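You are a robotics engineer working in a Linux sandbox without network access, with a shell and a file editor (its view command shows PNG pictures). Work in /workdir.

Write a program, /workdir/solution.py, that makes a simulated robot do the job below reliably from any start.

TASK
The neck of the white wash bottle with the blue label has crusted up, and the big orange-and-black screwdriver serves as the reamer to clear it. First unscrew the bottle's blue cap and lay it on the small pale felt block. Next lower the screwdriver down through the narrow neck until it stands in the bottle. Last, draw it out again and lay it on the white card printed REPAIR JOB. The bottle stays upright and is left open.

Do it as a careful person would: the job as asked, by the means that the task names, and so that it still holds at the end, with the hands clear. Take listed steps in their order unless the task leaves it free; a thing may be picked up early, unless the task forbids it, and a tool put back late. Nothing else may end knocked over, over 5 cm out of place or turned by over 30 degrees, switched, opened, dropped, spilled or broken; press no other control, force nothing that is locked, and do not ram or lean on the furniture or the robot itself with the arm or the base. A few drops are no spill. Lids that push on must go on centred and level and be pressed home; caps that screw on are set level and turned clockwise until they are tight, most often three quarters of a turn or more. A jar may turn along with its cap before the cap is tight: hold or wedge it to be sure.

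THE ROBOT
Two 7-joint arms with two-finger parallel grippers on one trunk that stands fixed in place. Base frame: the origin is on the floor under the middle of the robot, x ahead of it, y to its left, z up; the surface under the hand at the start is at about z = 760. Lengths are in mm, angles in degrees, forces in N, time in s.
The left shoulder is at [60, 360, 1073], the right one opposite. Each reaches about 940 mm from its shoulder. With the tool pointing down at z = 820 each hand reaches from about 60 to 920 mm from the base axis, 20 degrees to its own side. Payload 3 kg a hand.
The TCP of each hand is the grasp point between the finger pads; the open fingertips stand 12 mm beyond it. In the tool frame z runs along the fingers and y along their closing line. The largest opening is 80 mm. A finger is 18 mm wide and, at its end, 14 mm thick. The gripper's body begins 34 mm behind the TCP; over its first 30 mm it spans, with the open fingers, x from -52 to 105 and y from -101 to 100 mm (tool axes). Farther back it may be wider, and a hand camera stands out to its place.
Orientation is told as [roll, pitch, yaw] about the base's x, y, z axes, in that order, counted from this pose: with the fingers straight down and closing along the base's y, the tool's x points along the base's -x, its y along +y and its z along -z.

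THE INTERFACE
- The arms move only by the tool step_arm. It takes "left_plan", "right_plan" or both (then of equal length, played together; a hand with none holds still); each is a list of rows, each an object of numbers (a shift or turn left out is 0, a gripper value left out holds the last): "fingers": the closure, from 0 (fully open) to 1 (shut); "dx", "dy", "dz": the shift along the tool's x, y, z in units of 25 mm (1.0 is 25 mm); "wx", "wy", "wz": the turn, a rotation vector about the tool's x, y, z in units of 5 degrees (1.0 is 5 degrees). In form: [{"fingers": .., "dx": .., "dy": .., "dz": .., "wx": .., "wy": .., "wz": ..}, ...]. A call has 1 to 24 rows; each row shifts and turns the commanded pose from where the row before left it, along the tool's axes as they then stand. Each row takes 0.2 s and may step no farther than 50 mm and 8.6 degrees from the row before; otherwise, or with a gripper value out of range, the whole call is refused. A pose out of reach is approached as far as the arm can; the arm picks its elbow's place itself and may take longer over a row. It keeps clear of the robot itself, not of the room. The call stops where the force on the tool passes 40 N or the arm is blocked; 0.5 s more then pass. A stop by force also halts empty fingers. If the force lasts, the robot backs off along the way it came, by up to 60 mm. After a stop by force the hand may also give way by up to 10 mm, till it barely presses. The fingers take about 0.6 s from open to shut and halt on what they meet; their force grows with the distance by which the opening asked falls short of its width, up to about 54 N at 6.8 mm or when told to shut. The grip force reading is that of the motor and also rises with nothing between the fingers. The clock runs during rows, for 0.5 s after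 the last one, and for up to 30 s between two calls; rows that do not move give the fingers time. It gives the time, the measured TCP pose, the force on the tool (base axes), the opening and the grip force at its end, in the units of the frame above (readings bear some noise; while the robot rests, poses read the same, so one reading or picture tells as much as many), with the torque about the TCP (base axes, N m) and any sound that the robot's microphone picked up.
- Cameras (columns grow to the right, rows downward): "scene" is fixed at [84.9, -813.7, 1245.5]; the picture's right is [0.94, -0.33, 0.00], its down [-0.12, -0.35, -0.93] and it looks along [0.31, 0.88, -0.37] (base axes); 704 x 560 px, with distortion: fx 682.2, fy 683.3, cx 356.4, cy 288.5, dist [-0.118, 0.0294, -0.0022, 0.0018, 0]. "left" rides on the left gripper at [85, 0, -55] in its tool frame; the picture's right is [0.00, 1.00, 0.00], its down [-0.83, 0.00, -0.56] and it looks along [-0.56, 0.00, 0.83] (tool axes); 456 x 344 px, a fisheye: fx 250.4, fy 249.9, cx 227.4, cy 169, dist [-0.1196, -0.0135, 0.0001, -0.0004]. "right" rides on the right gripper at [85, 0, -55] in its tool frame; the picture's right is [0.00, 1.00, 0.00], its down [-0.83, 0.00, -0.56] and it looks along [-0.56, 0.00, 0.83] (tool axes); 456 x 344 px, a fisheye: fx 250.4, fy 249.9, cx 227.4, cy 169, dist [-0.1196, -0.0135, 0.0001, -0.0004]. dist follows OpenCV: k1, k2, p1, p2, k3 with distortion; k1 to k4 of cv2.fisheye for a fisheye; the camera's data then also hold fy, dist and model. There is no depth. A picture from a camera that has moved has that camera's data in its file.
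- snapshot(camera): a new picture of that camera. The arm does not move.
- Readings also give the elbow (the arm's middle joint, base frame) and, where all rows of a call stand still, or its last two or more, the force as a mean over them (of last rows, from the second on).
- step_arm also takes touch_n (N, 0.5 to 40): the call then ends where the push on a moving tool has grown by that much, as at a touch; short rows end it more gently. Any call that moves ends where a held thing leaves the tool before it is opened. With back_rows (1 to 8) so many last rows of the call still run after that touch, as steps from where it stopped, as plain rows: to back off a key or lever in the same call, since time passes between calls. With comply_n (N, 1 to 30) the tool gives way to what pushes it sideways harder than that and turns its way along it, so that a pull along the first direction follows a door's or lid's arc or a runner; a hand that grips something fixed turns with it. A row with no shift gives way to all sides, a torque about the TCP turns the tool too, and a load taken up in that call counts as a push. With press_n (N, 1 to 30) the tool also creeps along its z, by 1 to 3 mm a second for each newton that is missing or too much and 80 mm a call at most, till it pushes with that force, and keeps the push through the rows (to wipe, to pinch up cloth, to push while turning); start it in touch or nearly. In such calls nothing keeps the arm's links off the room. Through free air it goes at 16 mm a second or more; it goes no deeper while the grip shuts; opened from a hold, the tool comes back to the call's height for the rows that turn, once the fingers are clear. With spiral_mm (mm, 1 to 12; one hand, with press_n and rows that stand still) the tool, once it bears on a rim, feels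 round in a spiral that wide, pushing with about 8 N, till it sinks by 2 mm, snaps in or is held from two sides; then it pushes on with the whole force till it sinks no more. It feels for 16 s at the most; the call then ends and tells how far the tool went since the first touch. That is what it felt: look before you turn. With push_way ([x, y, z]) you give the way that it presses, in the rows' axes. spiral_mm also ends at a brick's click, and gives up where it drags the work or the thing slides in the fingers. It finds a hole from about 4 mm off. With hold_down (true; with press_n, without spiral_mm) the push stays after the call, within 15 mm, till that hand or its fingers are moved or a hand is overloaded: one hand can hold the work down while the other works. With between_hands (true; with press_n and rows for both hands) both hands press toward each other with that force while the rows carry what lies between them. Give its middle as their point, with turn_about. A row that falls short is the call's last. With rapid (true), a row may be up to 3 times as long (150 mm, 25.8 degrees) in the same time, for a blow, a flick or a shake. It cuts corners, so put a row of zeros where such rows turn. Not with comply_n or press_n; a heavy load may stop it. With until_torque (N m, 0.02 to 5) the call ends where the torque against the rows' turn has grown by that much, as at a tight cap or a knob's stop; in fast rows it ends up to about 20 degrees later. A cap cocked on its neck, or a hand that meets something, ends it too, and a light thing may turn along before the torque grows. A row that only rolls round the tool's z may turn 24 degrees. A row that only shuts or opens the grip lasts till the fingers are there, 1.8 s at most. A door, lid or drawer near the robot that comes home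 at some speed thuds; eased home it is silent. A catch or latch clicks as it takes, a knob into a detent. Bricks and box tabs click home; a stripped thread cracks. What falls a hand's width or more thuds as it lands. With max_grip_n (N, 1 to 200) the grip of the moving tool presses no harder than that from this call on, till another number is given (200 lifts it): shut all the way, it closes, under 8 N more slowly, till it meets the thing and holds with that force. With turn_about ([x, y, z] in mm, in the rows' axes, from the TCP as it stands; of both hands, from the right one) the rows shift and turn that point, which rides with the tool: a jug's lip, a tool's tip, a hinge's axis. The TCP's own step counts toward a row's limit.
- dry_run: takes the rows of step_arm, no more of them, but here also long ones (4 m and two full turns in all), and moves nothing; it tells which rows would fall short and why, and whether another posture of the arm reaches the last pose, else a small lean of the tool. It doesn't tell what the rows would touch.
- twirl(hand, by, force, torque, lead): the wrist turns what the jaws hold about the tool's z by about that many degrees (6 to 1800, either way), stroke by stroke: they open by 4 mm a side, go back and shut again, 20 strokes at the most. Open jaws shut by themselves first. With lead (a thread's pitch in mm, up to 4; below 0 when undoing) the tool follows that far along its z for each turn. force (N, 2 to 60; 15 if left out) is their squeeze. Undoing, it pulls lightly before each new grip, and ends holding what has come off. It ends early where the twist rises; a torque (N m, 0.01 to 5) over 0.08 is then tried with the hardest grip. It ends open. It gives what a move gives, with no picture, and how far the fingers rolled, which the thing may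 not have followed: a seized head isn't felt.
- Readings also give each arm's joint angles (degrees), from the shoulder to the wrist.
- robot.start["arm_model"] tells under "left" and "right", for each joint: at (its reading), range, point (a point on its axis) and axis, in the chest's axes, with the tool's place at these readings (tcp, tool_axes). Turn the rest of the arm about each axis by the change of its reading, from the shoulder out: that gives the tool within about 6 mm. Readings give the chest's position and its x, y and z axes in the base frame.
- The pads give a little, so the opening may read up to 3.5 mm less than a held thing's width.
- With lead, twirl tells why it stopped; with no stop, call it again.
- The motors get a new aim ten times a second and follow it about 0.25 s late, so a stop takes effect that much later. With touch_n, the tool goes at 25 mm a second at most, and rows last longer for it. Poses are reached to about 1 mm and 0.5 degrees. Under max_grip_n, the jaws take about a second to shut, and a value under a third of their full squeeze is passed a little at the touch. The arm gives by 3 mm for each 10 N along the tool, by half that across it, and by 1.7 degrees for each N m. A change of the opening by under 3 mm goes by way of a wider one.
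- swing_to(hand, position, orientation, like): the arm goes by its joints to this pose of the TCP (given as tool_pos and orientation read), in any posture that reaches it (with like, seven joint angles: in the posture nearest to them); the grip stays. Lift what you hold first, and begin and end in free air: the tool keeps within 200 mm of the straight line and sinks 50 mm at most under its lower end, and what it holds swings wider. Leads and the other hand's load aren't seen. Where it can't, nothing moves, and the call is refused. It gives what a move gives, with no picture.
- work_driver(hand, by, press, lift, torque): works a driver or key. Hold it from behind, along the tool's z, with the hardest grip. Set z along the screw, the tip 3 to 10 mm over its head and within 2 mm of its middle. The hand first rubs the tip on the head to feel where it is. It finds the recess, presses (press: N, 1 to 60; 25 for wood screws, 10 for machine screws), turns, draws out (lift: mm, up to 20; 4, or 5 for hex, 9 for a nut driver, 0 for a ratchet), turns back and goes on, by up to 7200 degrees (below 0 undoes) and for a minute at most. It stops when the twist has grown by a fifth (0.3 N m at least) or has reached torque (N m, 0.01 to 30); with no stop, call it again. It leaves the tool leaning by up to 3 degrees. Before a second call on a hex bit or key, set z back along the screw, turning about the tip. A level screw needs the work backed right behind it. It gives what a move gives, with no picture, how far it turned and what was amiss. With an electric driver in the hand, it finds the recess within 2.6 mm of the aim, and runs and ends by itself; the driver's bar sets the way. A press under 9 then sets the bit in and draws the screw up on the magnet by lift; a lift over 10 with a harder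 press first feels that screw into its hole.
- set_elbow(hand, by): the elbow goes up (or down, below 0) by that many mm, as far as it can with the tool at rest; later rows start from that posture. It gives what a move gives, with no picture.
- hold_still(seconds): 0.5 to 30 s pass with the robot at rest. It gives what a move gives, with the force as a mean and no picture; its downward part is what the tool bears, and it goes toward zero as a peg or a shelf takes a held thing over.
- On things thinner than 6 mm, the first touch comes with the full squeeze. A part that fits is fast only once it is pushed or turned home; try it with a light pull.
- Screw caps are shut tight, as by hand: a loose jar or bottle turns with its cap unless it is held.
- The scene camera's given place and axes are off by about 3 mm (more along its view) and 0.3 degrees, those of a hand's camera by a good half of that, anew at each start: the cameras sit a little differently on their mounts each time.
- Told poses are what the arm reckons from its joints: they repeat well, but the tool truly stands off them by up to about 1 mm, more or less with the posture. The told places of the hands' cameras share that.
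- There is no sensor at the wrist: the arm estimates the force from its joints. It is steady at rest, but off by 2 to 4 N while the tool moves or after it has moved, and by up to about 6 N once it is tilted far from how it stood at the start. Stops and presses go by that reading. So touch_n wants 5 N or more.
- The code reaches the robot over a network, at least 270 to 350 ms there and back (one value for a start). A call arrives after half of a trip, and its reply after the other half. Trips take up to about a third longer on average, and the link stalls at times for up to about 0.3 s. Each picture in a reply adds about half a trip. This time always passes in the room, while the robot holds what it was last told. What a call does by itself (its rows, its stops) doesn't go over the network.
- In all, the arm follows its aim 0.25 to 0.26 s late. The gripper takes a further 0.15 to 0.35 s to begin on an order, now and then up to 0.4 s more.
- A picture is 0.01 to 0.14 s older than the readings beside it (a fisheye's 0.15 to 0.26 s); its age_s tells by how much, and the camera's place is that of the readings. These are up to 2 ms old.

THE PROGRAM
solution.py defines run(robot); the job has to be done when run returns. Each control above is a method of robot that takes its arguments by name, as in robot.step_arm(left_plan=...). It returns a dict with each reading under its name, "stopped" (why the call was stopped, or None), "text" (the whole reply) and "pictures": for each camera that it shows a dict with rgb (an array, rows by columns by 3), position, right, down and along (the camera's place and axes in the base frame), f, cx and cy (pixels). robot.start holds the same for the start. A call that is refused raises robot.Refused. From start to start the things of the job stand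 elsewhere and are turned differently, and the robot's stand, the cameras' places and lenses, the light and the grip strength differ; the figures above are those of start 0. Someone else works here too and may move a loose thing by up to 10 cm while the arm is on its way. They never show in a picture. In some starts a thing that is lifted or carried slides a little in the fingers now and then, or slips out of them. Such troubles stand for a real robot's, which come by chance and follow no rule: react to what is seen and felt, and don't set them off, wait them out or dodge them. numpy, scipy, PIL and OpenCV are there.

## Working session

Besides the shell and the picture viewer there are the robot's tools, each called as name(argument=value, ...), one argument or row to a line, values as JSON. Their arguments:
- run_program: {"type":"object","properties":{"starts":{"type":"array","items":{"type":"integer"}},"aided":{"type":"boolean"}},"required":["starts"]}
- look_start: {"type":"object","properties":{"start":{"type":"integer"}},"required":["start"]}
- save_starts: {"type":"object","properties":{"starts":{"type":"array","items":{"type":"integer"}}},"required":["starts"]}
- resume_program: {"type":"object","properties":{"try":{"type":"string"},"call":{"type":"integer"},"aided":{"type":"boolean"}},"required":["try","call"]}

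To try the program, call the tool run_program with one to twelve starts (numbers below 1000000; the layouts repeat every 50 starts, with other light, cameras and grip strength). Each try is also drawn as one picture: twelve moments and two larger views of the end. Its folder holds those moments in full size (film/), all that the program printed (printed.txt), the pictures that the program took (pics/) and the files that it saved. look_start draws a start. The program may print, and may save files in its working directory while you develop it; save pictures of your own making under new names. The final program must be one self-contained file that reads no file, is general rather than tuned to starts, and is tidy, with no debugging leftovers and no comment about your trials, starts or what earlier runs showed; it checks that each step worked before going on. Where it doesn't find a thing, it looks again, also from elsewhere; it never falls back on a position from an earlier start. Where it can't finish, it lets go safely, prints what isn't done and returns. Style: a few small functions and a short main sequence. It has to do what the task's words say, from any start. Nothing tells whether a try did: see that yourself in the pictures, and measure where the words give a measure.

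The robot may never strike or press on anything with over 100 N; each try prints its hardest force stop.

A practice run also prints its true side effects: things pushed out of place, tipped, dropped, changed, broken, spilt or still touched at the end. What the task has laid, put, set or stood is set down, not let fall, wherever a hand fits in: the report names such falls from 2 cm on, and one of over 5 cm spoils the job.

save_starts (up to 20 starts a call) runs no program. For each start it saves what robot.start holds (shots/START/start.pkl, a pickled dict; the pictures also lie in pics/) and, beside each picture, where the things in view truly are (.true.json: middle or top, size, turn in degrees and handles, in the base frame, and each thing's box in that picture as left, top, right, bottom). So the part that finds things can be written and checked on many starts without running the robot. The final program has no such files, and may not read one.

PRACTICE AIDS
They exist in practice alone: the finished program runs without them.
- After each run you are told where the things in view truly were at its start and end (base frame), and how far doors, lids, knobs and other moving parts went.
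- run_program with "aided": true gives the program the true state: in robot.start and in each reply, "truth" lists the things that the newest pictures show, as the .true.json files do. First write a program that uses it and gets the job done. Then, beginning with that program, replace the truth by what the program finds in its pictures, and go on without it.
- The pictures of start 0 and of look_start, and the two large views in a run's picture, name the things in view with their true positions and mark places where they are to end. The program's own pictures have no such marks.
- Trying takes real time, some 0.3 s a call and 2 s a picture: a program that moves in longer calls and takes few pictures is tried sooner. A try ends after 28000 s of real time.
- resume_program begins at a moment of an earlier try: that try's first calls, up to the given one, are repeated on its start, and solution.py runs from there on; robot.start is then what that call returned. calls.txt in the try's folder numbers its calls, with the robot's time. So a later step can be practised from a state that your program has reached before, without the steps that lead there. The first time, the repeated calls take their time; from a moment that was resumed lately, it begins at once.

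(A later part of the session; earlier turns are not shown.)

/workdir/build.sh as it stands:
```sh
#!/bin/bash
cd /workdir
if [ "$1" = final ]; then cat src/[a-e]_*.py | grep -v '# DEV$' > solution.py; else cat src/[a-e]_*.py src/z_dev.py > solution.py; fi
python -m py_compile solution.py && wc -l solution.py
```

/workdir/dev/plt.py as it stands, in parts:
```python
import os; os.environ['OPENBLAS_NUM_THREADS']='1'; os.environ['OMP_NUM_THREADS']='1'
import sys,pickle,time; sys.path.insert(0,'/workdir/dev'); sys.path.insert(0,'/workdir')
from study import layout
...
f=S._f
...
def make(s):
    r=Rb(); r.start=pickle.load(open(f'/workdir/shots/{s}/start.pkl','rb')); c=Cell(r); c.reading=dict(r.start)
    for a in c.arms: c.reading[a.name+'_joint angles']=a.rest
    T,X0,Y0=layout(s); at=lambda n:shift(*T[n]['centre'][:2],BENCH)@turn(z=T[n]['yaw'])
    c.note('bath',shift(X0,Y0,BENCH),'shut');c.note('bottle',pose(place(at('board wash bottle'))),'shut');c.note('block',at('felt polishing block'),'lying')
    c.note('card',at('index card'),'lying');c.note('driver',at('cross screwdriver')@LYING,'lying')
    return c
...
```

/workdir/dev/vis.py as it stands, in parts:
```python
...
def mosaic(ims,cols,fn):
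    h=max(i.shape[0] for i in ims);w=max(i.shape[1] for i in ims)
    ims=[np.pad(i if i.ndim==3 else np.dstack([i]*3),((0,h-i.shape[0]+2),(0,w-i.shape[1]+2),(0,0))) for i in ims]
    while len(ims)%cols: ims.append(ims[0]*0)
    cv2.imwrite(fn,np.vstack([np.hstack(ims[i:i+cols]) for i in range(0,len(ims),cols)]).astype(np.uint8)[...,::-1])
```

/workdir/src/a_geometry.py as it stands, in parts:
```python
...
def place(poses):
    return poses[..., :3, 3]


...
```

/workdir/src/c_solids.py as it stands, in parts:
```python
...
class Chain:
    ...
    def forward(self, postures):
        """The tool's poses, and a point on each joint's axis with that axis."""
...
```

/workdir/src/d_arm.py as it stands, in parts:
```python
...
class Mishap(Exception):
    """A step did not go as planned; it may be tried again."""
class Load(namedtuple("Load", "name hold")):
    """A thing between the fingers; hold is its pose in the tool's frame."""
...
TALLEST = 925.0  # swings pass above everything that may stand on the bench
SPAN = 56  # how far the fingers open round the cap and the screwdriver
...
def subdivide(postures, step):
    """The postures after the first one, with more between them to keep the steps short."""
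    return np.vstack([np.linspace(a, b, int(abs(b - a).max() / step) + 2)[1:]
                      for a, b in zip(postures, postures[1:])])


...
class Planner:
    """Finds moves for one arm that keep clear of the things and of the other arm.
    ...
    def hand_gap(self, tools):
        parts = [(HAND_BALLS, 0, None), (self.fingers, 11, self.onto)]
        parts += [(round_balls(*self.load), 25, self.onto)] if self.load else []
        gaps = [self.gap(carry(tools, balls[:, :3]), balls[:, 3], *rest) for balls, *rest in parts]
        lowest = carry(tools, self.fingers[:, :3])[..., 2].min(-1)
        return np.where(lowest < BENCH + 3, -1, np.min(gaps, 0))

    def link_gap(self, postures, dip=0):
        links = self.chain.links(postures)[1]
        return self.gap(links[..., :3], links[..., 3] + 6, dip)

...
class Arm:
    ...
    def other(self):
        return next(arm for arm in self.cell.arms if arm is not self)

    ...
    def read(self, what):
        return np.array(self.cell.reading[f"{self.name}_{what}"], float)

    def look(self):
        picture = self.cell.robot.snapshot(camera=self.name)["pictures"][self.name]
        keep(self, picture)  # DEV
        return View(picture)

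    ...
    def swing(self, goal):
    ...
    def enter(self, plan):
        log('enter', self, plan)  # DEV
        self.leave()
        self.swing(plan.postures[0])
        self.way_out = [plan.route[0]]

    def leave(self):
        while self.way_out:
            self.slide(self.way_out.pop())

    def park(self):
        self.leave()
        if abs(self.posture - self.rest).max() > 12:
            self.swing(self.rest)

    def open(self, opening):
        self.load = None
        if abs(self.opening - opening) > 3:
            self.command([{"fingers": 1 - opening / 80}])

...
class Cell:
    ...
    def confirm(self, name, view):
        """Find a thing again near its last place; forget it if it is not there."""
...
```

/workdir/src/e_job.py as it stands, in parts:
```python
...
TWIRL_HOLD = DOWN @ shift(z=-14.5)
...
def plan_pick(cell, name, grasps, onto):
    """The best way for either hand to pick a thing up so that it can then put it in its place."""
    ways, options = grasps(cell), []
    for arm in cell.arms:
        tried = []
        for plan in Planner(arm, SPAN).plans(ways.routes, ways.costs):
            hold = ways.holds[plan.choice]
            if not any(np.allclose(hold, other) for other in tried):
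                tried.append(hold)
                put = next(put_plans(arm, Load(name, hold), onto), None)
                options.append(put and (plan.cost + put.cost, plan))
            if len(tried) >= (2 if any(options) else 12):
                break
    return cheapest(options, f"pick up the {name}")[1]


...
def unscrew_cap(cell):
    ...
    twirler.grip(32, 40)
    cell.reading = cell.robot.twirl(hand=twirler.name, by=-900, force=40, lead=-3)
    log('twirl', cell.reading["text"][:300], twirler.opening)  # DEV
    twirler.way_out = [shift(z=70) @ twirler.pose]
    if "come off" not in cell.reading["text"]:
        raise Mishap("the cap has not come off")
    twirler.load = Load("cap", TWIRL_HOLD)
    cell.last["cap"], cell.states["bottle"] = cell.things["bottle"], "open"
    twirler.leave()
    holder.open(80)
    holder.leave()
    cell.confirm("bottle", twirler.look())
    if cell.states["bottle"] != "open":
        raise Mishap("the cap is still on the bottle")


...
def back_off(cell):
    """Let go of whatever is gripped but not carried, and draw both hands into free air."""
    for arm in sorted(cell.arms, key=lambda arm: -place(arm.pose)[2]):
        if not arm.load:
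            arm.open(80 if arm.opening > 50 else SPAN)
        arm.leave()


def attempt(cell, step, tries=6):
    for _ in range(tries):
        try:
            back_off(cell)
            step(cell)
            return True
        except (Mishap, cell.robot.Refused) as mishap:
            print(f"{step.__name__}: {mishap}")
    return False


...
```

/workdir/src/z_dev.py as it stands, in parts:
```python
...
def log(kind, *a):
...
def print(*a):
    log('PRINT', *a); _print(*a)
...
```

View /workdir/runs/009_start0/film.png

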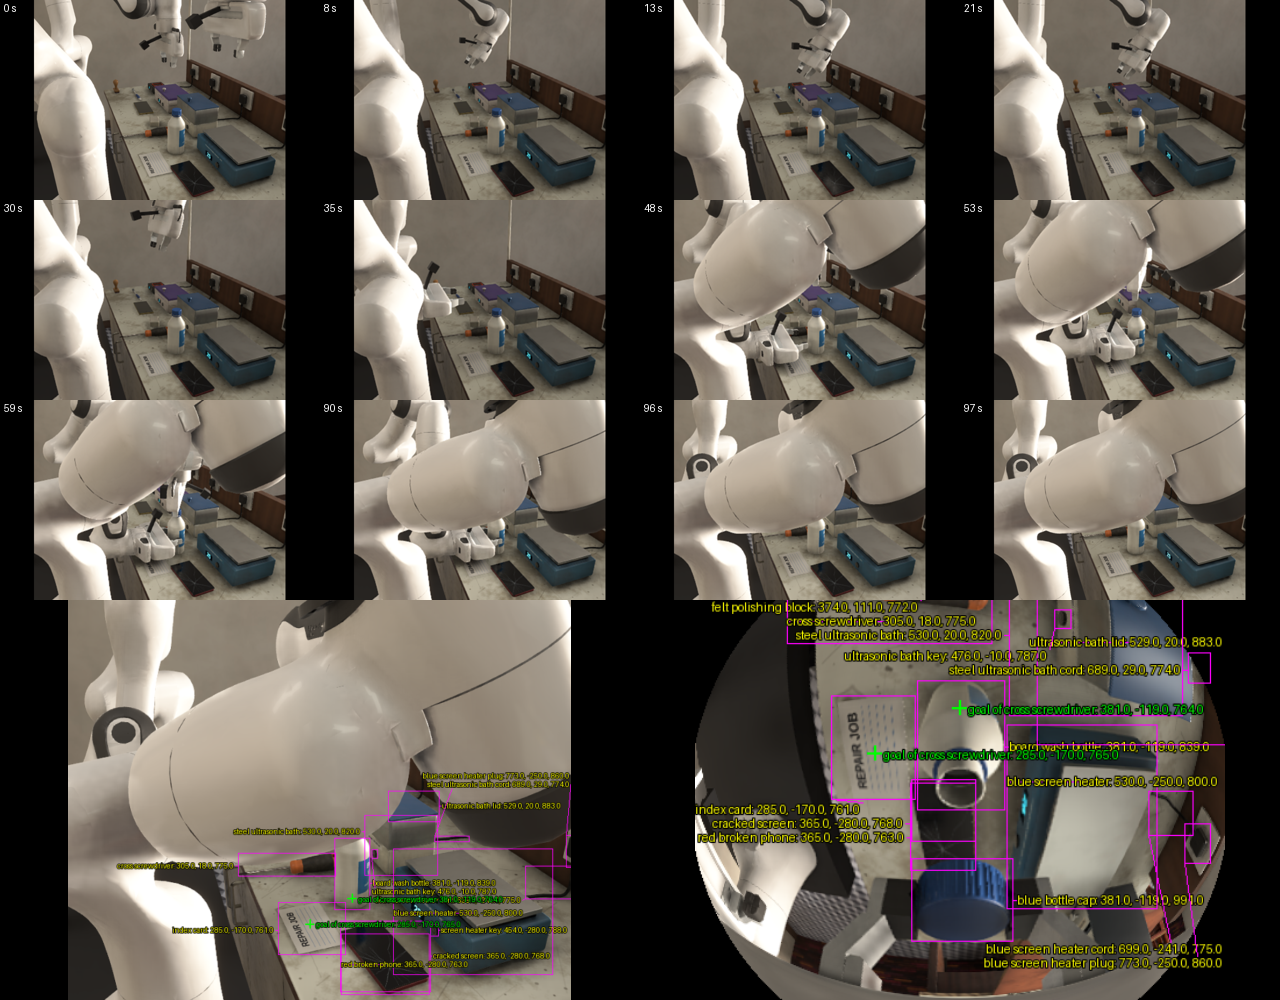

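```bash
cd /workdir && cat > dev/w1.py <<'E'
import sys; sys.path.insert(0,'/workdir/dev')
from plt import *
for s in (0,13):
    c=make(s); sh=pickle.load(open(f'runs/009_start{s}/shots.pkl','rb')); c.reading=dict(sh[-1]['now'])
    L,R=c.arms; R.load=Load('cap',TWIRL_HOLD)
    pl=Planner(L,80,None,beside=R.posture,floor=TALLEST)
    ps=subdivide([L.posture,L.rest],8); ps=np.vstack([L.posture,ps])
    T=L.chain.forward(ps)[0]
    print(s)
    for p,t,h,l in zip(ps,T,pl.hand_gap(T),pl.link_gap(ps,50)): print(f(p),f(place(t)),round(h),round(l))
E
python dev/w1.py
```

```text
0
[62 18 33 133 -92 98 -31] [243 -120 987] 12 73
[55 15 30 132 -84 97 -29] [314 -77 1007] -7 63
[49 11 27 130 -76 96 -26] [372 -25 1027] -28 -8
[42 8 24 128 -69 95 -23] [417 32 1046] -42 -19
[36 4 22 127 -61 94 -21] [451 89 1064] -38 -16
[30 0 19 126 -53 93 -18] [474 146 1083] -10 10
[23 -3 16 124 -46 91 -16] [489 200 1102] 63 73
[17 -7 14 122 -38 90 -13] [498 250 1123] 148 73
[10 -11 11 121 -31 89 -10] [502 298 1146] 197 73
[4 -14 8 120 -23 88 -8] [503 343 1173] 227 73
[-2 -18 5 118 -15 87 -5] [499 387 1203] 263 73
[-9 -21 3 116 -8 86 -3] [490 430 1238] 272 73
[-15 -25 0 115 0 85 0] [476 471 1278] 271 73
13
[49 14 37 139 -98 93 -30] [298 -87 986] 11 73
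[44 11 34 137 -90 92 -27] [357 -42 1005] -6 73
[39 8 31 135 -83 92 -25] [405 8 1024] -26 11
[34 5 28 134 -75 91 -23] [441 61 1042] -28 -11
[29 2 26 132 -68 91 -21] [468 115 1059] -19 -2
[24 -1 23 130 -60 90 -18] [485 166 1076] -12 15
[19 -4 20 128 -53 89 -16] [496 214 1093] 23 44
[15 -7 17 126 -45 89 -14] [502 259 1111] 83 73
[10 -10 14 124 -38 88 -11] [503 300 1131] 156 73
[5 -13 11 122 -30 87 -9] [503 337 1153] 203 73
[-0 -16 9 121 -23 87 -7] [500 373 1178] 232 73
[-5 -19 6 119 -15 86 -5] [495 406 1207] 266 73
[-10 -22 3 117 -8 86 -2] [488 439 1240] 307 73
[-15 -25 0 115 0 85 0] [476 472 1278] 316 73
```

```bash
cd /workdir && python - <<'E'
import re
def sub(fn,a,b):
    s=open(fn).read(); assert s.count(a)==1,(fn,a,s.count(a)); open(fn,'w').write(s.replace(a,b))
sub('src/d_arm.py','''        self.swing(plan.postures[0])
        self.way_out = [plan.route[0]]
''','''        self.cell.arms = [self, self.other]
        self.swing(plan.postures[0])
        self.way_out = [plan.route[0]]
''')
sub('src/d_arm.py','''    def park(self):
        self.leave()
        if abs(self.posture - self.rest).max() > 12:
            self.swing(self.rest)
''','''    def park(self):
        """Go out of the way; the arm that came in last has to go first."""
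        if abs(self.posture - self.rest).max() > 12:
            if self.way_out and self is self.cell.arms[1]:
                self.other.park()
            self.leave()
            self.swing(self.rest)
''')
sub('src/e_job.py','''    twirler.leave()
    holder.open(80)
    holder.leave()
    cell.confirm("bottle", twirler.look())
    if cell.states["bottle"] != "open":
        raise Mishap("the cap is still on the bottle")
''','''    twirler.leave()
    cell.confirm("bottle", twirler.look())
    if cell.states["bottle"] != "open":
        raise Mishap("the cap is still on the bottle")
    back_off(cell)
''')
sub('src/e_job.py','''    for arm in sorted(cell.arms, key=lambda arm: -place(arm.pose)[2]):
        if not arm.load:
            arm.open(80 if arm.opening > 50 else SPAN)
        arm.leave()
''','''    for arm in cell.arms:
        if not arm.load:
            arm.open(80 if arm.opening > 57 else SPAN)
        arm.park()
''')
sub('src/e_job.py','''    for _ in range(tries):
        try:
            back_off(cell)
            step(cell)
''','''    for again in range(tries):
        try:
            if again:
                back_off(cell)
            step(cell)
''')
sub('src/e_job.py','''    for arm in cell.arms:
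        arm.park()
    log(''','''    attempt(cell, back_off, 2)
    log(''')
E
./build.sh
```

```text
1155 solution.py
```

run_program(
  starts=[0,13],
)

```text
start 0: the program ran to its end; ended at 116 s after 42 calls; force stops 0; side effects: wash bottle/cap is still touched; picture: runs/010_start0/film.png
truly, at the start (base frame, mm): board wash bottle middle [381.0, -119.0, 839.0], turned 82.0 degrees; felt polishing block middle [374.0, 111.0, 772.0], turned 75.0 degrees; cross screwdriver middle [305.0, 18.0, 775.0], turned 171.0 degrees; wash bottle top [381.0, -119.0, 764.0], turned 82.0 degrees; index card middle [285.0, -170.0, 761.0], turned 90.0 degrees; blue bottle cap middle [381.0, -119.0, 913.0], turned 82.0 degrees; ultrasonic bath lid middle [529.0, 20.0, 883.0], turned to -0.0 degrees (shut 0.0, open 105.0); ultrasonic bath key middle [476.0, -10.0, 787.0], slid to -0.0 (shut 0.0, open 2.0); steel ultrasonic bath middle [530.0, 20.0, 820.0], turned 90.0 degrees; curing box key middle [466.0, 260.0, 785.0], slid to -0.0 (shut 0.0, open 2.0); curing box lid middle [530.0, 290.0, 836.0], turned to -0.0 degrees (shut 0.0, open 105.0); screen heater key middle [454.0, -280.0, 788.0], slid to -0.0 (shut 0.0, open 2.0); blue screen heater middle [530.0, -250.0, 800.0], turned 90.0 degrees; mics drawer middle [677.0, -493.0, 944.0], slid to 0.0 (shut 0.0, open 95.0); white UV curing box middle [530.0, 290.0, 794.0], turned 90.0 degrees; cracked screen middle [365.0, -280.0, 768.0], turned 94.0 degrees
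truly, at the end (base frame, mm): board wash bottle middle [381.0, -119.0, 839.0], turned 82.0 degrees; felt polishing block middle [374.0, 111.0, 772.0], turned 75.0 degrees; cross screwdriver middle [305.0, 18.0, 775.0], turned 171.0 degrees; wash bottle top [381.0, -119.0, 764.0], turned 82.0 degrees; index card middle [285.0, -170.0, 761.0], turned 90.0 degrees; blue bottle cap middle [477.0, -471.0, 1271.0], turned 95.0 degrees; mics drawer middle [677.0, -493.0, 944.0], slid to 0.0 (shut 0.0, open 95.0); ports drawer middle [677.0, -576.0, 944.0], slid to 0.0 (shut 0.0, open 95.0)
truly, parts that move: ultrasonic bath lid turns from 0 (shut) to 105 (open) degrees: -0 at the start, -0 to -0 on the way, -0 at the end; ultrasonic bath key slides from 0 (shut) to 2 (open) mm: -0 at the start, -0 to -0 on the way, -0 at the end; curing box key slides from 0 (shut) to 2 (open) mm: -0 at the start, -0 to -0 on the way, -0 at the end; curing box lid turns from 0 (shut) to 105 (open) degrees: -0 at the start, -0 to -0 on the way, -0 at the end; screen heater key slides from 0 (shut) to 2 (open) mm: -0 at the start, -0 to -0 on the way, -0 at the end; mics drawer slides from 0 (shut) to 95 (open) mm: 0 at the start, 0 to 0 on the way, 0 at the end; ports drawer slides from 0 (shut) to 95 (open) mm: 0 at the start, 0 to 0 on the way, 0 at the end; battery charger key slides from 0 (shut) to 2 (open) mm: -0 at the start, -0 to -0 on the way, -0 at the end
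lay_cap: a thing has moved
lay_cap: there is no way to reach the block
lay_cap: there is no way to reach the block
lay_cap: there is no way to reach the block
lay_cap: there is no way to reach the block
lay_cap: there is no way to reach the block
Not done: lay_cap

start 13: the program ran to its end; ended at 365 s after 162 calls; force stops 0; side effects: big driver is still touched; picture: runs/010_start13/film.png
truly, at the start (base frame, mm): board wash bottle middle [436.0, -87.0, 839.0], turned -104.0 degrees; felt polishing block middle [326.0, 261.0, 772.0], turned -27.0 degrees; cross screwdriver middle [357.0, 160.0, 775.0], turned -163.0 degrees; wash bottle top [436.0, -87.0, 764.0], turned -104.0 degrees; index card middle [335.0, -170.0, 761.0], turned 90.0 degrees; ultrasonic bath lid middle [579.0, 20.0, 883.0], turned to -0.0 degrees (shut 0.0, open 105.0); curing box lid middle [580.0, 290.0, 836.0], turned to -0.0 degrees (shut 0.0, open 105.0); white UV curing box plug middle [823.0, 290.0, 860.0], turned -90.0 degrees; steel ultrasonic bath plug middle [823.0, 20.0, 860.0], turned -90.0 degrees; steel ultrasonic bath middle [580.0, 20.0, 820.0], turned 90.0 degrees; white UV curing box middle [580.0, 290.0, 794.0], turned 90.0 degrees; mics drawer middle [727.0, -493.0, 944.0], slid to 0.0 (shut 0.0, open 95.0); steel ultrasonic bath cord middle [739.0, 29.0, 774.0]; white UV curing box cord middle [743.0, 299.0, 774.0]; blue bottle cap middle [436.0, -87.0, 913.0], turned -104.0 degrees; blue screen heater middle [580.0, -250.0, 800.0], turned 90.0 degrees
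truly, at the end (base frame, mm): board wash bottle middle [436.0, -87.0, 839.0], turned -104.0 degrees; felt polishing block middle [326.0, 261.0, 772.0], turned -27.0 degrees; cross screwdriver middle [441.0, -463.0, 1262.0], turned 165.0 degrees; wash bottle top [436.0, -87.0, 764.0], turned -104.0 degrees; index card middle [335.0, -170.0, 761.0], turned 90.0 degrees; mics drawer middle [727.0, -493.0, 944.0], slid to 0.0 (shut 0.0, open 95.0); ports drawer middle [727.0, -576.0, 944.0], slid to 0.0 (shut 0.0, open 95.0)
truly, parts that move: ultrasonic bath lid turns from 0 (shut) to 105 (open) degrees: -0 at the start, -0 to -0 on the way, -0 at the end; curing box lid turns from 0 (shut) to 105 (open) degrees: -0 at the start, -0 to -0 on the way, -0 at the end; mics drawer slides from 0 (shut) to 95 (open) mm: 0 at the start, 0 to 0 on the way, 0 at the end; ports drawer slides from 0 (shut) to 95 (open) mm: 0 at the start, 0 to 0 on the way, 0 at the end; battery charger key slides from 0 (shut) to 2 (open) mm: -0 at the start, -0 to -0 on the way, -0 at the end; curing box key slides from 0 (shut) to 2 (open) mm: -0 at the start, -0 to -0 on the way, -0 at the end; ultrasonic bath key slides from 0 (shut) to 2 (open) mm: -0 at the start, -0 to -0 on the way, -0 at the end; screen heater key slides from 0 (shut) to 2 (open) mm: -0 at the start, -0 to -0 on the way, -0 at the end
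stand_driver: the bottle is not to be seen where it was
stand_driver: the bottle is not to be seen where it was
stand_driver: the bottle is not to be seen where it was
stand_driver: the bottle is not to be seen where it was
stand_driver: the bottle is not to be seen where it was
stand_driver: the screwdriver is not to be seen in the hand
Not done: stand_driver
```

```bash
cd /workdir && sed -n '/step lay_cap/,$p' runs/010_start0/log.txt | cut -c1-170; echo; sed -n '/step lay_cap/,$p' runs/010_start13/log.txt | cut -c1-170 | head -120
```

```text
 14.4 step lay_cap 108.40
 14.6 enter R cost 1.55 [371.9 111.2 799.5 | 67 -167 0] gap 20.48 links 72.72 [27 33 27 122 -29 31 32]
 14.7 swing R [372 111 970] [19 12 38 122 -10 49 20] off 0.80 
 14.7 look 8 R t 111.60
 14.8 recognise block lying 0.59 [486.2 76.0 760.0 | 0 0 96] 1
 14.8 PRINT lay_cap: a thing has moved
 14.8 swing R [476 -472 1278] [-13 -25 -2 115 -1 85 1] off 2.20 
 14.8 PRINT lay_cap: there is no way to reach the block
 14.9 PRINT lay_cap: there is no way to reach the block
 14.9 PRINT lay_cap: there is no way to reach the block
 15.0 PRINT lay_cap: there is no way to reach the block
 15.0 PRINT lay_cap: there is no way to reach the block
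 15.0 PRINT Not done: lay_cap
 15.0 end 115.40

 14.1 step lay_cap 114.30
 14.3 enter R cost 1.82 [326.3 259.0 799.5 | 114 -139 0] gap 25.20 links 72.18 [43 47 26 96 -28 44 4]
 14.4 swing R [326 259 970] [40 31 31 95 -18 59 -1] off 2.09 
 14.4 look 8 R t 117.40
 14.4 recognise block lying 0.99 [326.3 259.0 760.0 | 0 0 152] 1
 14.5 slide R [326 259 874] miss 0.58 0.54 [42 39 29 97 -24 50 3] F [0 -3 -1] 
 14.5 look 9 R t 119.80
 14.5 recognise block lying 0.87 [326.3 258.3 760.0 | 0 0 152] 1
 14.5 slide R [326 258 874] miss 0.47 0.47 [42 39 29 97 -24 50 4] F [-1 -2 0] 
 14.6 slide R [326 258 806] miss 0.53 0.21 [44 46 26 96 -27 44 5] F [0 -2 -1] 
 14.6 slide R [326 258 794] miss 6.33 0.37 [44 47 25 96 -27 43 5] F [0 -4 -0] stopped in row 9 (right hand): the force on the tool changed by as much as was asked; the co
 14.6 lower right True 0.30
 14.6 slide R [326 258 890] miss 1.13 0.12 [42 37 29 98 -22 51 3] F [2 -3 -1] 
 14.6 look 10 R t 130.60
 14.7 recognise cap on block 0.95 [327.3 258.2 785.0 | 0 0 0] 1
 14.7 step stand_driver 130.60
 17.6 enter R cost 4.37 [394.1 171.0 776.0 | 25 -161 4] gap 9.00 links 72.15 [36 47 22 96 -8 53 41]
 17.6 slide R [326 259 970] miss 0.68 0.30 [40 31 32 95 -19 59 -0] F [1 -3 0] 
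 17.6 swing R [394 171 966] [34 30 26 94 -2 72 41] off 1.10 
 17.7 look 11 R t 137.80
 17.8 recognise driver lying 0.79 [356.3 158.3 773.0 | 15 -92 14] 1
 17.8 slide R [394 171 856] miss 1.16 0.38 [35 39 23 97 -4 60 40] F [2 1 -0] 
 17.8 look 12 R t 140.40
 18.0 recognise driver lying 0.78 [356.8 158.9 773.0 | 15 -92 14] 1
 18.0 slide R [395 171 856] miss 1.11 0.34 [35 39 23 97 -5 60 40] F [1 0 -1] 
 18.0 slide R [395 171 776] miss 0.83 0.41 [38 47 21 95 -7 54 41] F [0 -0 0] 
 18.0 grip right 31.20
 18.0 slide R [395 171 966] miss 0.65 0.41 [33 30 26 94 -2 72 40] F [1 -1 -2] 
 18.4 enter R cost 2.14 [434.8 -87.0 957.3 | -130 35 91] gap 29.12 links 72.69 [5 24 13 115 41 97 -148]
 18.4 swing R [424 63 996] [23 24 22 99 14 86 -19] off 0.29 
 18.4 swing R [431 -20 1049] [10 17 20 104 29 99 -77] off 3.03 
 18.4 swing R [435 -87 1122] [0 10 16 110 46 112 -136] off 3.20 
 18.4 enter L cost 6.54 [452.1 15.9 1118.0 | 123 103 -29] gap 12.69 links 73.08 [14 -12 19 129 35 57 -85]
 18.5 swing L [526 231 1198] [0 -19 9 122 18 71 -42] off 0.49 
 18.5 swing L [452 16 1118] [15 -12 18 129 35 57 -85] off 0.98 
 18.5 look 13 L t 161.30
 18.6 recognise bottle open 0.46 [435.5 -87.0 760.0 | 0 0 45] 1
 18.6 PRINT stand_driver: the bottle is not to be seen where it was
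 18.6 swing L [527 232 1198] [-1 -19 10 122 18 71 -43] off 1.15 
 18.6 swing L [476 472 1278] [-15 -25 -0 115 -0 85 -0] off 0.40 
 18.6 swing R [495 -270 1167] [-8 -7 9 112 23 99 -68] off 1.00 
 18.6 swing R [476 -471 1278] [-15 -25 -0 115 0 85 0] off 0.30 
 19.0 enter R cost 7.19 [378.0 -80.4 1011.6 | -0 -162 -0] gap 142.10 links 73.07 [4 -10 32 136 17 69 27]
 19.0 swing R [378 -80 1012] [4 -10 32 136 17 69 27] off 0.37 
 19.0 look 14 R t 174.20
 19.2 recognise bottle shut 0.30 [521.6 58.3 760.0 | 0 0 0] 1
 19.6 swing R [476 -471 1278] [-15 -25 0 115 -0 85 0] off 0.30 
 19.6 enter L cost 7.17 [378.0 89.6 1011.6 | -0 -162 -0] gap 174.17 links 73.09 [6 -11 29 137 16 69 26]
 19.6 swing L [378 90 1012] [8 -11 28 137 16 69 26] off 1.70 
 19.6 look 15 L t 180.00
 20.0 recognise bottle open 0.26 [436.2 -86.8 760.0 | 0 0 135] 2
 20.4 swing L [476 472 1278] [-13 -25 -2 115 -1 85 0] off 2.20 
 20.4 enter R cost 6.90 [378.0 -270.4 1011.6 | -0 -162 -0] gap 116.95 links 72.89 [-2 -24 15 150 10 72 6]
 20.4 swing R [378 -270 1012] [-1 -24 14 150 9 72 7] off 1.35 
 20.4 look 16 R t 186.30
 20.8 recognise bottle open 0.50 [435.3 -87.0 760.0 | 0 0 135] 3
 21.2 enter R cost 1.88 [435.7 -87.8 957.3 | -109 63 76] gap 29.12 links 72.99 [-0 12 14 134 64 80 -146]
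 21.2 swing R [392 -173 1045] [-2 -15 14 140 37 83 -61] off 0.40 
 21.2 swing R [436 -88 1122] [0 -6 11 130 64 94 -129] off 1.90 
 21.2 enter L cost 6.69 [538.5 36.0 1037.3 | 42 -90 37] gap 78.47 links 72.69 [-0 30 16 101 62 100 47]
 21.3 swing L [538 36 1037] [-1 30 17 102 61 100 47] off 0.93 
 21.3 look 17 L t 195.80
 21.3 recognise bottle open 0.44 [435.3 -89.8 760.0 | 0 0 45] 1
 21.3 PRINT stand_driver: the bottle is not to be seen where it was
 21.4 swing L [476 472 1278] [-15 -25 -0 115 -0 85 -0] off 0.20 
 21.4 swing R [485 -262 1167] [-8 -15 6 123 32 89 -64] off 0.70 
 21.4 swing R [476 -471 1278] [-15 -25 -0 115 -0 85 0] off 0.20 
 21.8 enter R cost 7.18 [378.0 -80.4 1011.6 | -0 -162 -0] gap 142.10 links 73.07 [11 -10 25 136 16 69 28]
 21.9 swing R [378 -80 1012] [11 -10 25 136 16 68 28] off 0.36 
 21.9 look 18 R t 206.90
 22.0 recognise bottle shut 0.30 [521.0 57.7 760.0 | 0 0 0] 1
 22.4 swing R [476 -471 1278] [-14 -25 -1 115 -0 85 0] off 1.00 
 22.4 enter L cost 7.18 [378.0 89.6 1011.6 | -0 -162 -0] gap 174.17 links 73.09 [4 -11 32 137 17 69 26]
 22.5 swing L [378 90 1012] [4 -12 31 137 17 69 25] off 0.80 
 22.5 look 19 L t 212.80
 22.8 recognise bottle open 0.25 [435.7 -86.3 760.0 | 0 0 135] 2
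 23.3 slide L [378 90 1012] miss 0.80 0.14 [4 -11 31 137 17 69 26] F [1 1 -1] 
 23.3 swing L [476 472 1278] [-16 -25 0 115 0 85 -0] off 0.90 
 23.3 enter R cost 6.90 [378.0 -270.4 1011.6 | -0 -162 -0] gap 116.95 links 72.89 [-2 -24 15 150 10 72 6]
 23.3 swing R [378 -270 1012] [-0 -24 13 150 9 72 7] off 1.33 
 23.3 look 20 R t 219.70
 23.8 recognise bottle open 0.48 [435.2 -87.0 760.0 | -0 -0 -135] 3
 24.2 swing R [476 -471 1278] [-13 -25 -2 115 -1 85 1] off 2.20 
 24.2 enter L cost 6.88 [378.0 279.6 1011.6 | -0 -162 -0] gap 163.10 links 72.91 [-2 -24 14 150 9 72 6]
 24.2 swing L [378 280 1012] [-2 -24 14 150 9 72 6] off 0.54 
 24.2 look 21 L t 225.30
 24.8 recognise bottle open 0.48 [435.2 -87.0 760.0 | -0 -0 -135] 4
 25.2 swing L [476 472 1278] [-14 -25 -0 115 -0 85 0] off 0.70 
 25.2 enter R cost 7.08 [418.4 -175.4 994.5 | -0 -142 -0] gap 123.53 links 73.09 [1 3 20 126 12 87 17]
 25.2 swing R [418 -175 994] [4 3 17 126 12 88 16] off 3.53 
 25.2 look 22 R t 231.60
 25.8 recognise bottle open 0.66 [434.6 -88.1 760.0 | -0 -0 -135] 5
 26.2 enter R cost 1.89 [435.2 -88.7 957.3 | -120 50 84] gap 29.12 links 72.86 [2 18 13 125 52 89 -146]
 26.2 swing R [414 -143 1025] [3 3 16 124 26 93 -33] off 0.26 
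 26.3 swing R [420 -113 1068] [1 2 14 122 41 98 -82] off 0.62 
 26.3 swing R [435 -89 1122] [-1 2 14 120 55 104 -132] off 1.09 
 26.3 enter L cost 6.58 [502.4 57.4 1037.3 | 54 -85 48] gap 78.47 links 72.99 [-3 16 16 122 73 90 42]
 26.3 swing L [524 247 1122] [-5 -5 4 119 36 87 21] off 3.36 
 26.3 swing L [502 57 1037] [-3 16 16 122 73 90 42] off 0.18 
 26.3 look 23 L t 244.70
 26.4 recognise bottle open 0.48 [436.7 -89.0 760.0 | 0 0 45] 1
 26.4 PRINT stand_driver: the bottle is not to be seen where it was
 26.4 swing L [525 248 1123] [-9 -5 8 119 36 88 21] off 0.15 
 26.4 swing L [476 472 1278] [-15 -25 -0 115 0 85 0] off 0.20 
 26.4 swing R [490 -269 1165] [-10 -11 9 117 28 94 -67] off 2.60 
 26.4 swing R [476 -471 1278] [-15 -25 0 115 -0 85 0] off 0.10 
 26.9 enter R cost 7.18 [378.0 -80.4 1011.6 | -0 -162 -0] gap 142.10 links 73.07 [8 -10 28 136 16 69 27]
 26.9 swing R [378 -80 1012] [8 -10 28 136 16 69 27] off 0.39 
 26.9 look 24 R t 257.20
 27.0 recognise bottle open 0.31 [441.1 -171.5 760.0 | 0 0 180] 1
 27.5 swing R [476 -471 1278] [-13 -25 -1 115 -0 85 1] off 2.00 
 27.5 enter L cost 7.17 [378.0 89.6 1011.6 | -0 -162 -0] gap 174.17 links 73.10 [9 -11 27 137 16 69 26]
 27.5 swing L [378 90 1012] [8 -11 28 137 16 69 26] off 0.89 
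 27.5 look 25 L t 263.00
 27.8 recognise bottle open 0.26 [435.7 -86.3 760.0 | 0 0 135] 2
 28.2 slide L [378 90 1012] miss 1.31 0.30 [8 -11 28 137 16 69 26] F [-1 0 -1] 
 28.2 swing L [476 472 1278] [-13 -25 -1 115 -1 85 1] off 2.00 
 28.3 enter R cost 6.89 [378.0 -270.4 1011.6 | -0 -162 -0] gap 116.95 links 72.89 [-1 -24 14 150 9 72 7]
 28.3 swing R [378 -270 1012] [0 -24 13 149 9 72 7] off 1.17 
 28.3 look 26 R t 270.90
```

```bash
cd /workdir && cat > dev/sh.py <<'E'
import sys,pickle; sys.path.insert(0,'/workdir/dev')
from vis import *
import glob
run=sys.argv[1]; d=glob.glob(f'/workdir/runs/{run}*')[0] if not run.startswith('/') else run
sh=pickle.load(open(d+'/shots.pkl','rb'))
idx=[int(a) for a in sys.argv[2:]] or range(len(sh))
ims=[]
for i in idx:
    im=sh[i]['pic']['rgb'].copy(); cv2.putText(im,str(i)+sh[i]['cam'][0],(3,18),0,.6,(255,255,0),2); ims.append(im)
mosaic(ims,min(3,len(ims)) if len(ims)<10 else 4,'/workdir/dev/o.png')
E
python dev/sh.py 010_start0 8 && cp dev/o.png dev/o1.png; python dev/sh.py 010_start13 10 13 14 15 16 17 22 23 24; grep -n "gauge" runs/010_start13/log.txt; grep -n "look" runs/010_start13/log.txt | tail -2
```

```text
255: 35.0 gauge R [436.8 -88.5 1081.3 | -165 69 5] 0.34 hold [38.6 0.0 13.5 | 0 66 0] was [37.6 0.0 14.7 | 0 70 0]
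244: 34.0 look 34 R t 341.80
253: 34.9 look 35 L t 354.50
```

View /workdir/dev/o1.png

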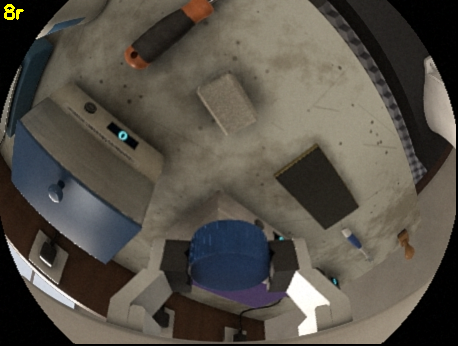

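View /workdir/dev/o.png

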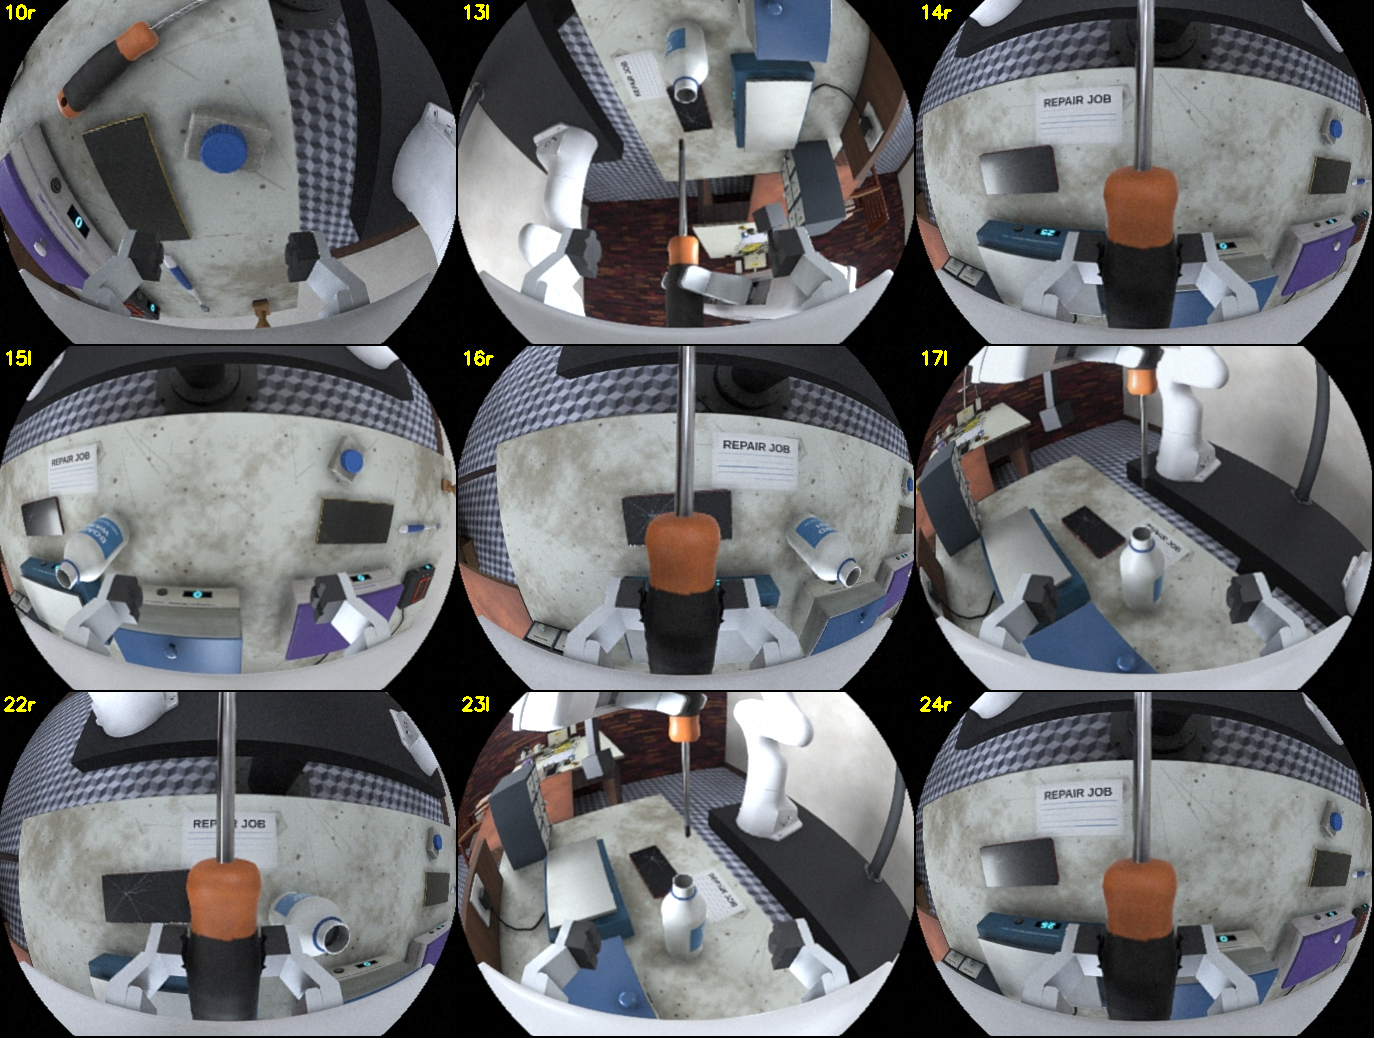

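```bash
cd /workdir && python - <<'E'
import pickle
sh=pickle.load(open('runs/008_start0/shots.pkl','rb'))
print(sh[0].keys())
for s in sh[-1:]:
    for k,v in s.items():
        if k not in('pic','now'): print(k,str(v)[:2500])
E
cat dev/study.py | head -30; cat dev/v5.py | head -70; sed -n 1,60p dev/summ.py
```

```text
dict_keys(['cam', 'tag', 'pic', 'now', 'truth'])
cam left
tag block
truth [{'name': 'board wash bottle', 'centre': [381.0, -119.0, 839.0], 'size': [60.0, 60.0, 158.0], 'yaw': 82.0, 'tilt': 0, 'foot_top_z': [760.0, 918.0]}, {'name': 'felt polishing block', 'centre': [374.0, 111.0, 772.0], 'size': [60.0, 40.0, 25.0], 'yaw': 75.0, 'tilt': 0, 'foot_top_z': [760.0, 785.0]}, {'name': 'cross screwdriver', 'centre': [305.0, 18.0, 775.0], 'size': [204.0, 34.0, 31.0], 'yaw': 171.0, 'tilt': 0, 'foot_top_z': [760.0, 791.0], 'handles': [[361.0, 9.0, 775.0]]}, {'name': 'wash bottle', 'top': [381.0, -119.0, 764.0], 'size': [40.0, 40.0], 'yaw': 82.0}, {'name': 'index card', 'centre': [285.0, -170.0, 761.0], 'size': [127.0, 76.0, 2.0], 'yaw': 90.0, 'tilt': 0, 'foot_top_z': [760.0, 762.0]}, {'name': 'ultrasonic bath lid', 'centre': [529.0, 20.0, 883.0], 'handles': [[495.0, 20.0, 899.0]], 'moves': 'turns', 'axis': [0.0, 1.0, 0.0], 'pivot': [584.0, 20.0, 882.0], 'now': -0.0, 'shut_open': [0.0, 105.0]}, {'name': 'steel ultrasonic bath', 'centre': [530.0, 20.0, 820.0], 'size': [175.0, 105.0, 120.0], 'yaw': 90.0, 'tilt': 0, 'foot_top_z': [760.0, 880.0]}, {'name': 'ultrasonic bath key', 'centre': [476.0, -10.0, 787.0], 'handles': [[474.0, -10.0, 787.0]], 'moves': 'slides', 'axis': [1.0, 0.0, 0.0], 'now': -0.0, 'shut_open': [0.0, 2.0]}, {'name': 'blue bottle cap', 'centre': [381.0, -119.0, 913.0], 'size': [32.0, 32.0, 16.0], 'yaw': 82.0, 'tilt': 0, 'foot_top_z': [905.0, 921.0]},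 {'name': 'curing box key', 'centre': [466.0, 260.0, 785.0], 'handles': [[464.0, 260.0, 785.0]], 'moves': 'slides', 'axis': [1.0, 0.0, 0.0], 'now': -0.0, 'shut_open': [0.0, 2.0]}, {'name': 'curing box lid', 'centre': [530.0, 290.0, 836.0], 'handles': [[485.0, 290.0, 856.0]], 'moves': 'turns', 'axis': [0.0, 1.0, 0.0], 'pivot': [594.0, 290.0, 841.0], 'now': -0.0, 'shut_open': [0.0, 105.0]}, {'name': 'screen heater key', 'centre': [454.0, -280.0, 788.0], 'handles': [[452.0, -280.0, 788.0]], 'moves': 'slides', 'axis': [1.0, 0.0, 0.0], 'now': -0.0, 'shut_open': [0.0, 2.0]}, {'name': 'cracked screen', 'centre': [365.0, -280.0, 768.0], 'size': [148.0, 70.0, 2.0], 'yaw': 94.0, 'tilt': 0, 'foot_top_z': [767.0, 769.0]}, {'name': 'red broken phone', 'centre': [365.0, -280.0, 763.0], 'size': [150.0, 72.0, 6.0], 'yaw': 94.0, 'tilt': 0, 'foot_top_z': [760.0, 766.0]}, {'name': 'clear glass guard', 'centre': [375.0, 300.0, 769.0], 'size': [146.0, 67.0, 1.0], 'yaw': 87.0, 'tilt': 0, 'foot_top_z': [768.0, 769.0]}, {'name': 'white UV curing box', 'centre': [530.0, 290.0, 794.0], 'size': [210.0, 125
import sys; sys.path.insert(0,'/workdir/dev')
from kin import *; from summ import truth
import pickle
def sd_box(P,c,half,yaw=0):
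    d=P-c;a=np.radians(yaw);d=np.stack([d[...,0]*np.cos(a)+d[...,1]*np.sin(a),d[...,1]*np.cos(a)-d[...,0]*np.sin(a),d[...,2]],-1)
    q=np.abs(d)-half;return np.linalg.norm(np.maximum(q,0),axis=-1)+np.minimum(q.max(-1),0)
def sd_bottle(P,c):
    r=np.hypot(P[...,0]-c[0],P[...,1]-c[1]);z=P[...,2]-760
    prof=np.interp(z,[112,140],[30,16]);return np.hypot(np.maximum(r-prof,0)*np.where((z>112)&(z<145),.9,1),np.maximum(z-161,0))+np.minimum(r-prof,0)*(z<161)
def sd_driver(P,c,u):
    d=P-c;t=np.clip(d@u,-88,100);return np.linalg.norm(d-t[...,None]*u,axis=-1)-np.interp(t,[-45,-22,0,5],[17,13,13,3])
def layout(s):
    T=truth(s)
    for n,dy in (('steel ultrasonic bath',0),('blue screen heater',270),('white UV curing box',-270)):
        if n in T: X0,Y0=T[n]['centre'][0],T[n]['centre'][1]+dy
    return T,X0,Y0
def fixed(P,X0,Y0):
    return np.min([P[...,2]-760,sd_box(P,[X0,Y0,823],[56,90,63]),sd_box(P,[X0-35,Y0,880],[10,10,22]),sd_box(P,[X0,Y0-270,800],[78,116,42]),sd_box(P,[X0,Y0+270,800],[66,107,43]),sd_box(P,[X0-45,Y0+270,840],[10,10,20])],0)
def frame(z,x):
    z=np.array(z,float);z/=np.linalg.norm(z);x=np.array(x,float);x-=z*(z@x);x/=np.linalg.norm(x);return np.c_[x,np.cross(z,x),z]
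def put(H,p,R): return np.einsum('nij,kj->nki',R,H[:,:3])+p[:,None]
if __name__=='__main__':
  H=hand_balls(80);F=finger_balls(46)
  for s in range(35):
    T,X0,Y0=layout(s)
    b=np.array(T['board wash bottle']['centre']);sd=T['cross screwdriver'];c=np.array(sd['centre']);a=np.radians(sd['yaw']);u=np.array([np.cos(a),np.sin(a),0])
    k=T['felt polishing block']
    C=[(t,p,side) for t in range(-85,-5,5) for p in range(-20,55,5) for side in (1,-1)]
    P=np.array([c+u*t+UP*4 for t,p,_ in C]);R=np.array([frame(-UP*np.cos(np.radians(p))+u*np.sin(np.radians(p)),u*side) for t,p,side in C])
    def clear(Hh,own):
import sys; sys.path.insert(0,'dev')
from pt import *
def draw(view,look,P,zoom=4,half=60):
    seen=facing(P,view.eye) if look.round else P
    W=carry(seen,look.marks[:,:6].reshape(-1,3)); u,v=view.pixels(W); c=np.array([np.median(u),np.median(v)])
    M=np.array([[zoom,0,zoom*(half-c[0])],[0,zoom,zoom*(half-c[1])]])
    im=cv2.warpAffine(view.picture['rgb'],M,(2*half*zoom,2*half*zoom),flags=cv2.INTER_CUBIC)
    q=(np.c_[u,v,1+0*u]@M.T).reshape(-1,2,2)
    ct=contrast(*[view.read(carry(seen[None],look.marks[:,k:k+3]),look.marks[:,6]) for k in (0,3)])[0]
    for (a,b),k in zip(q,ct): cv2.line(im,tuple(np.rint(a).astype(int)),tuple(np.rint(b).astype(int)),(int(255*(1-max(k,0))),int(255*max(k,0)),0),1)
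    cv2.putText(im,f'{ct.mean():.2f}',(3,15),0,.5,(255,255,0))
    return im
if __name__=='__main__':
  ims=[]
  for s in (0,1,4,7):
    S=pickle.load(open(f'runs/008_start{s}/shots.pkl','rb'));T,X0,Y0=layout(s);v=View(S[4]['pic']);L=LOOKS['driver']
    P,sc=max([refine(L,g,[v]) for g in sweep(L,v,(X0-313,Y0-520,BENCH),(X0-60,Y0+500))],key=lambda r:r[1]);ims.append(draw(v,L,P,3,75))
  for s in (0,4,6,8):
    S=pickle.load(open(f'runs/008_start{s}/shots.pkl','rb'));T,X0,Y0=layout(s);V=[View(x['pic']) for x in S[2:6]];L=LOOKS['block']
    R=sorted([refine(L,g,V) for v in V for g in sweep(L,v,(X0-313,Y0-520,BENCH),(X0-60,Y0+500))],key=lambda r:-r[1])
    P=[r[0] for r in R if length(err('block',r[0],T[NAMES['block']])[:2])>12][0]
    ims.append(draw(max(V,key=lambda v:agreement(L,P[None],[v])[0]),L,P,3,75))
  vis.mosaic(ims,4,'dev/m.png')
import json,glob,pickle,sys
import numpy as np
from PIL import Image
def truth(s):
    T={}
    for c in ['scene','left','right']:
        for t in json.load(open(f'/workdir/shots/{s}/pics/000_{c}.true.json'))['things']:
            T.setdefault(t['name'],t)
    return T
if __name__=='__main__':
  for s in range(35):
    T=truth(s)
    d=pickle.load(open(f'shots/{s}/start.pkl','rb'))
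    o=f'{s:2d} '
    for n in ['board wash bottle','blue bottle cap','felt polishing block','cross screwdriver','index card']:
        t=T.get(n)
        o+= f"| {n.split()[-1][:5]} {[int(x) for x in t['centre']]} {[int(x) for x in t['size']]} {t['yaw']:.0f} " if t else '| none '
    print(o)
    print('    ', d['left_tool_pos'],d['right_tool_pos'],d['pictures']['scene']['position'],d['chest position'], T['cross screwdriver'].get('handles'))
```

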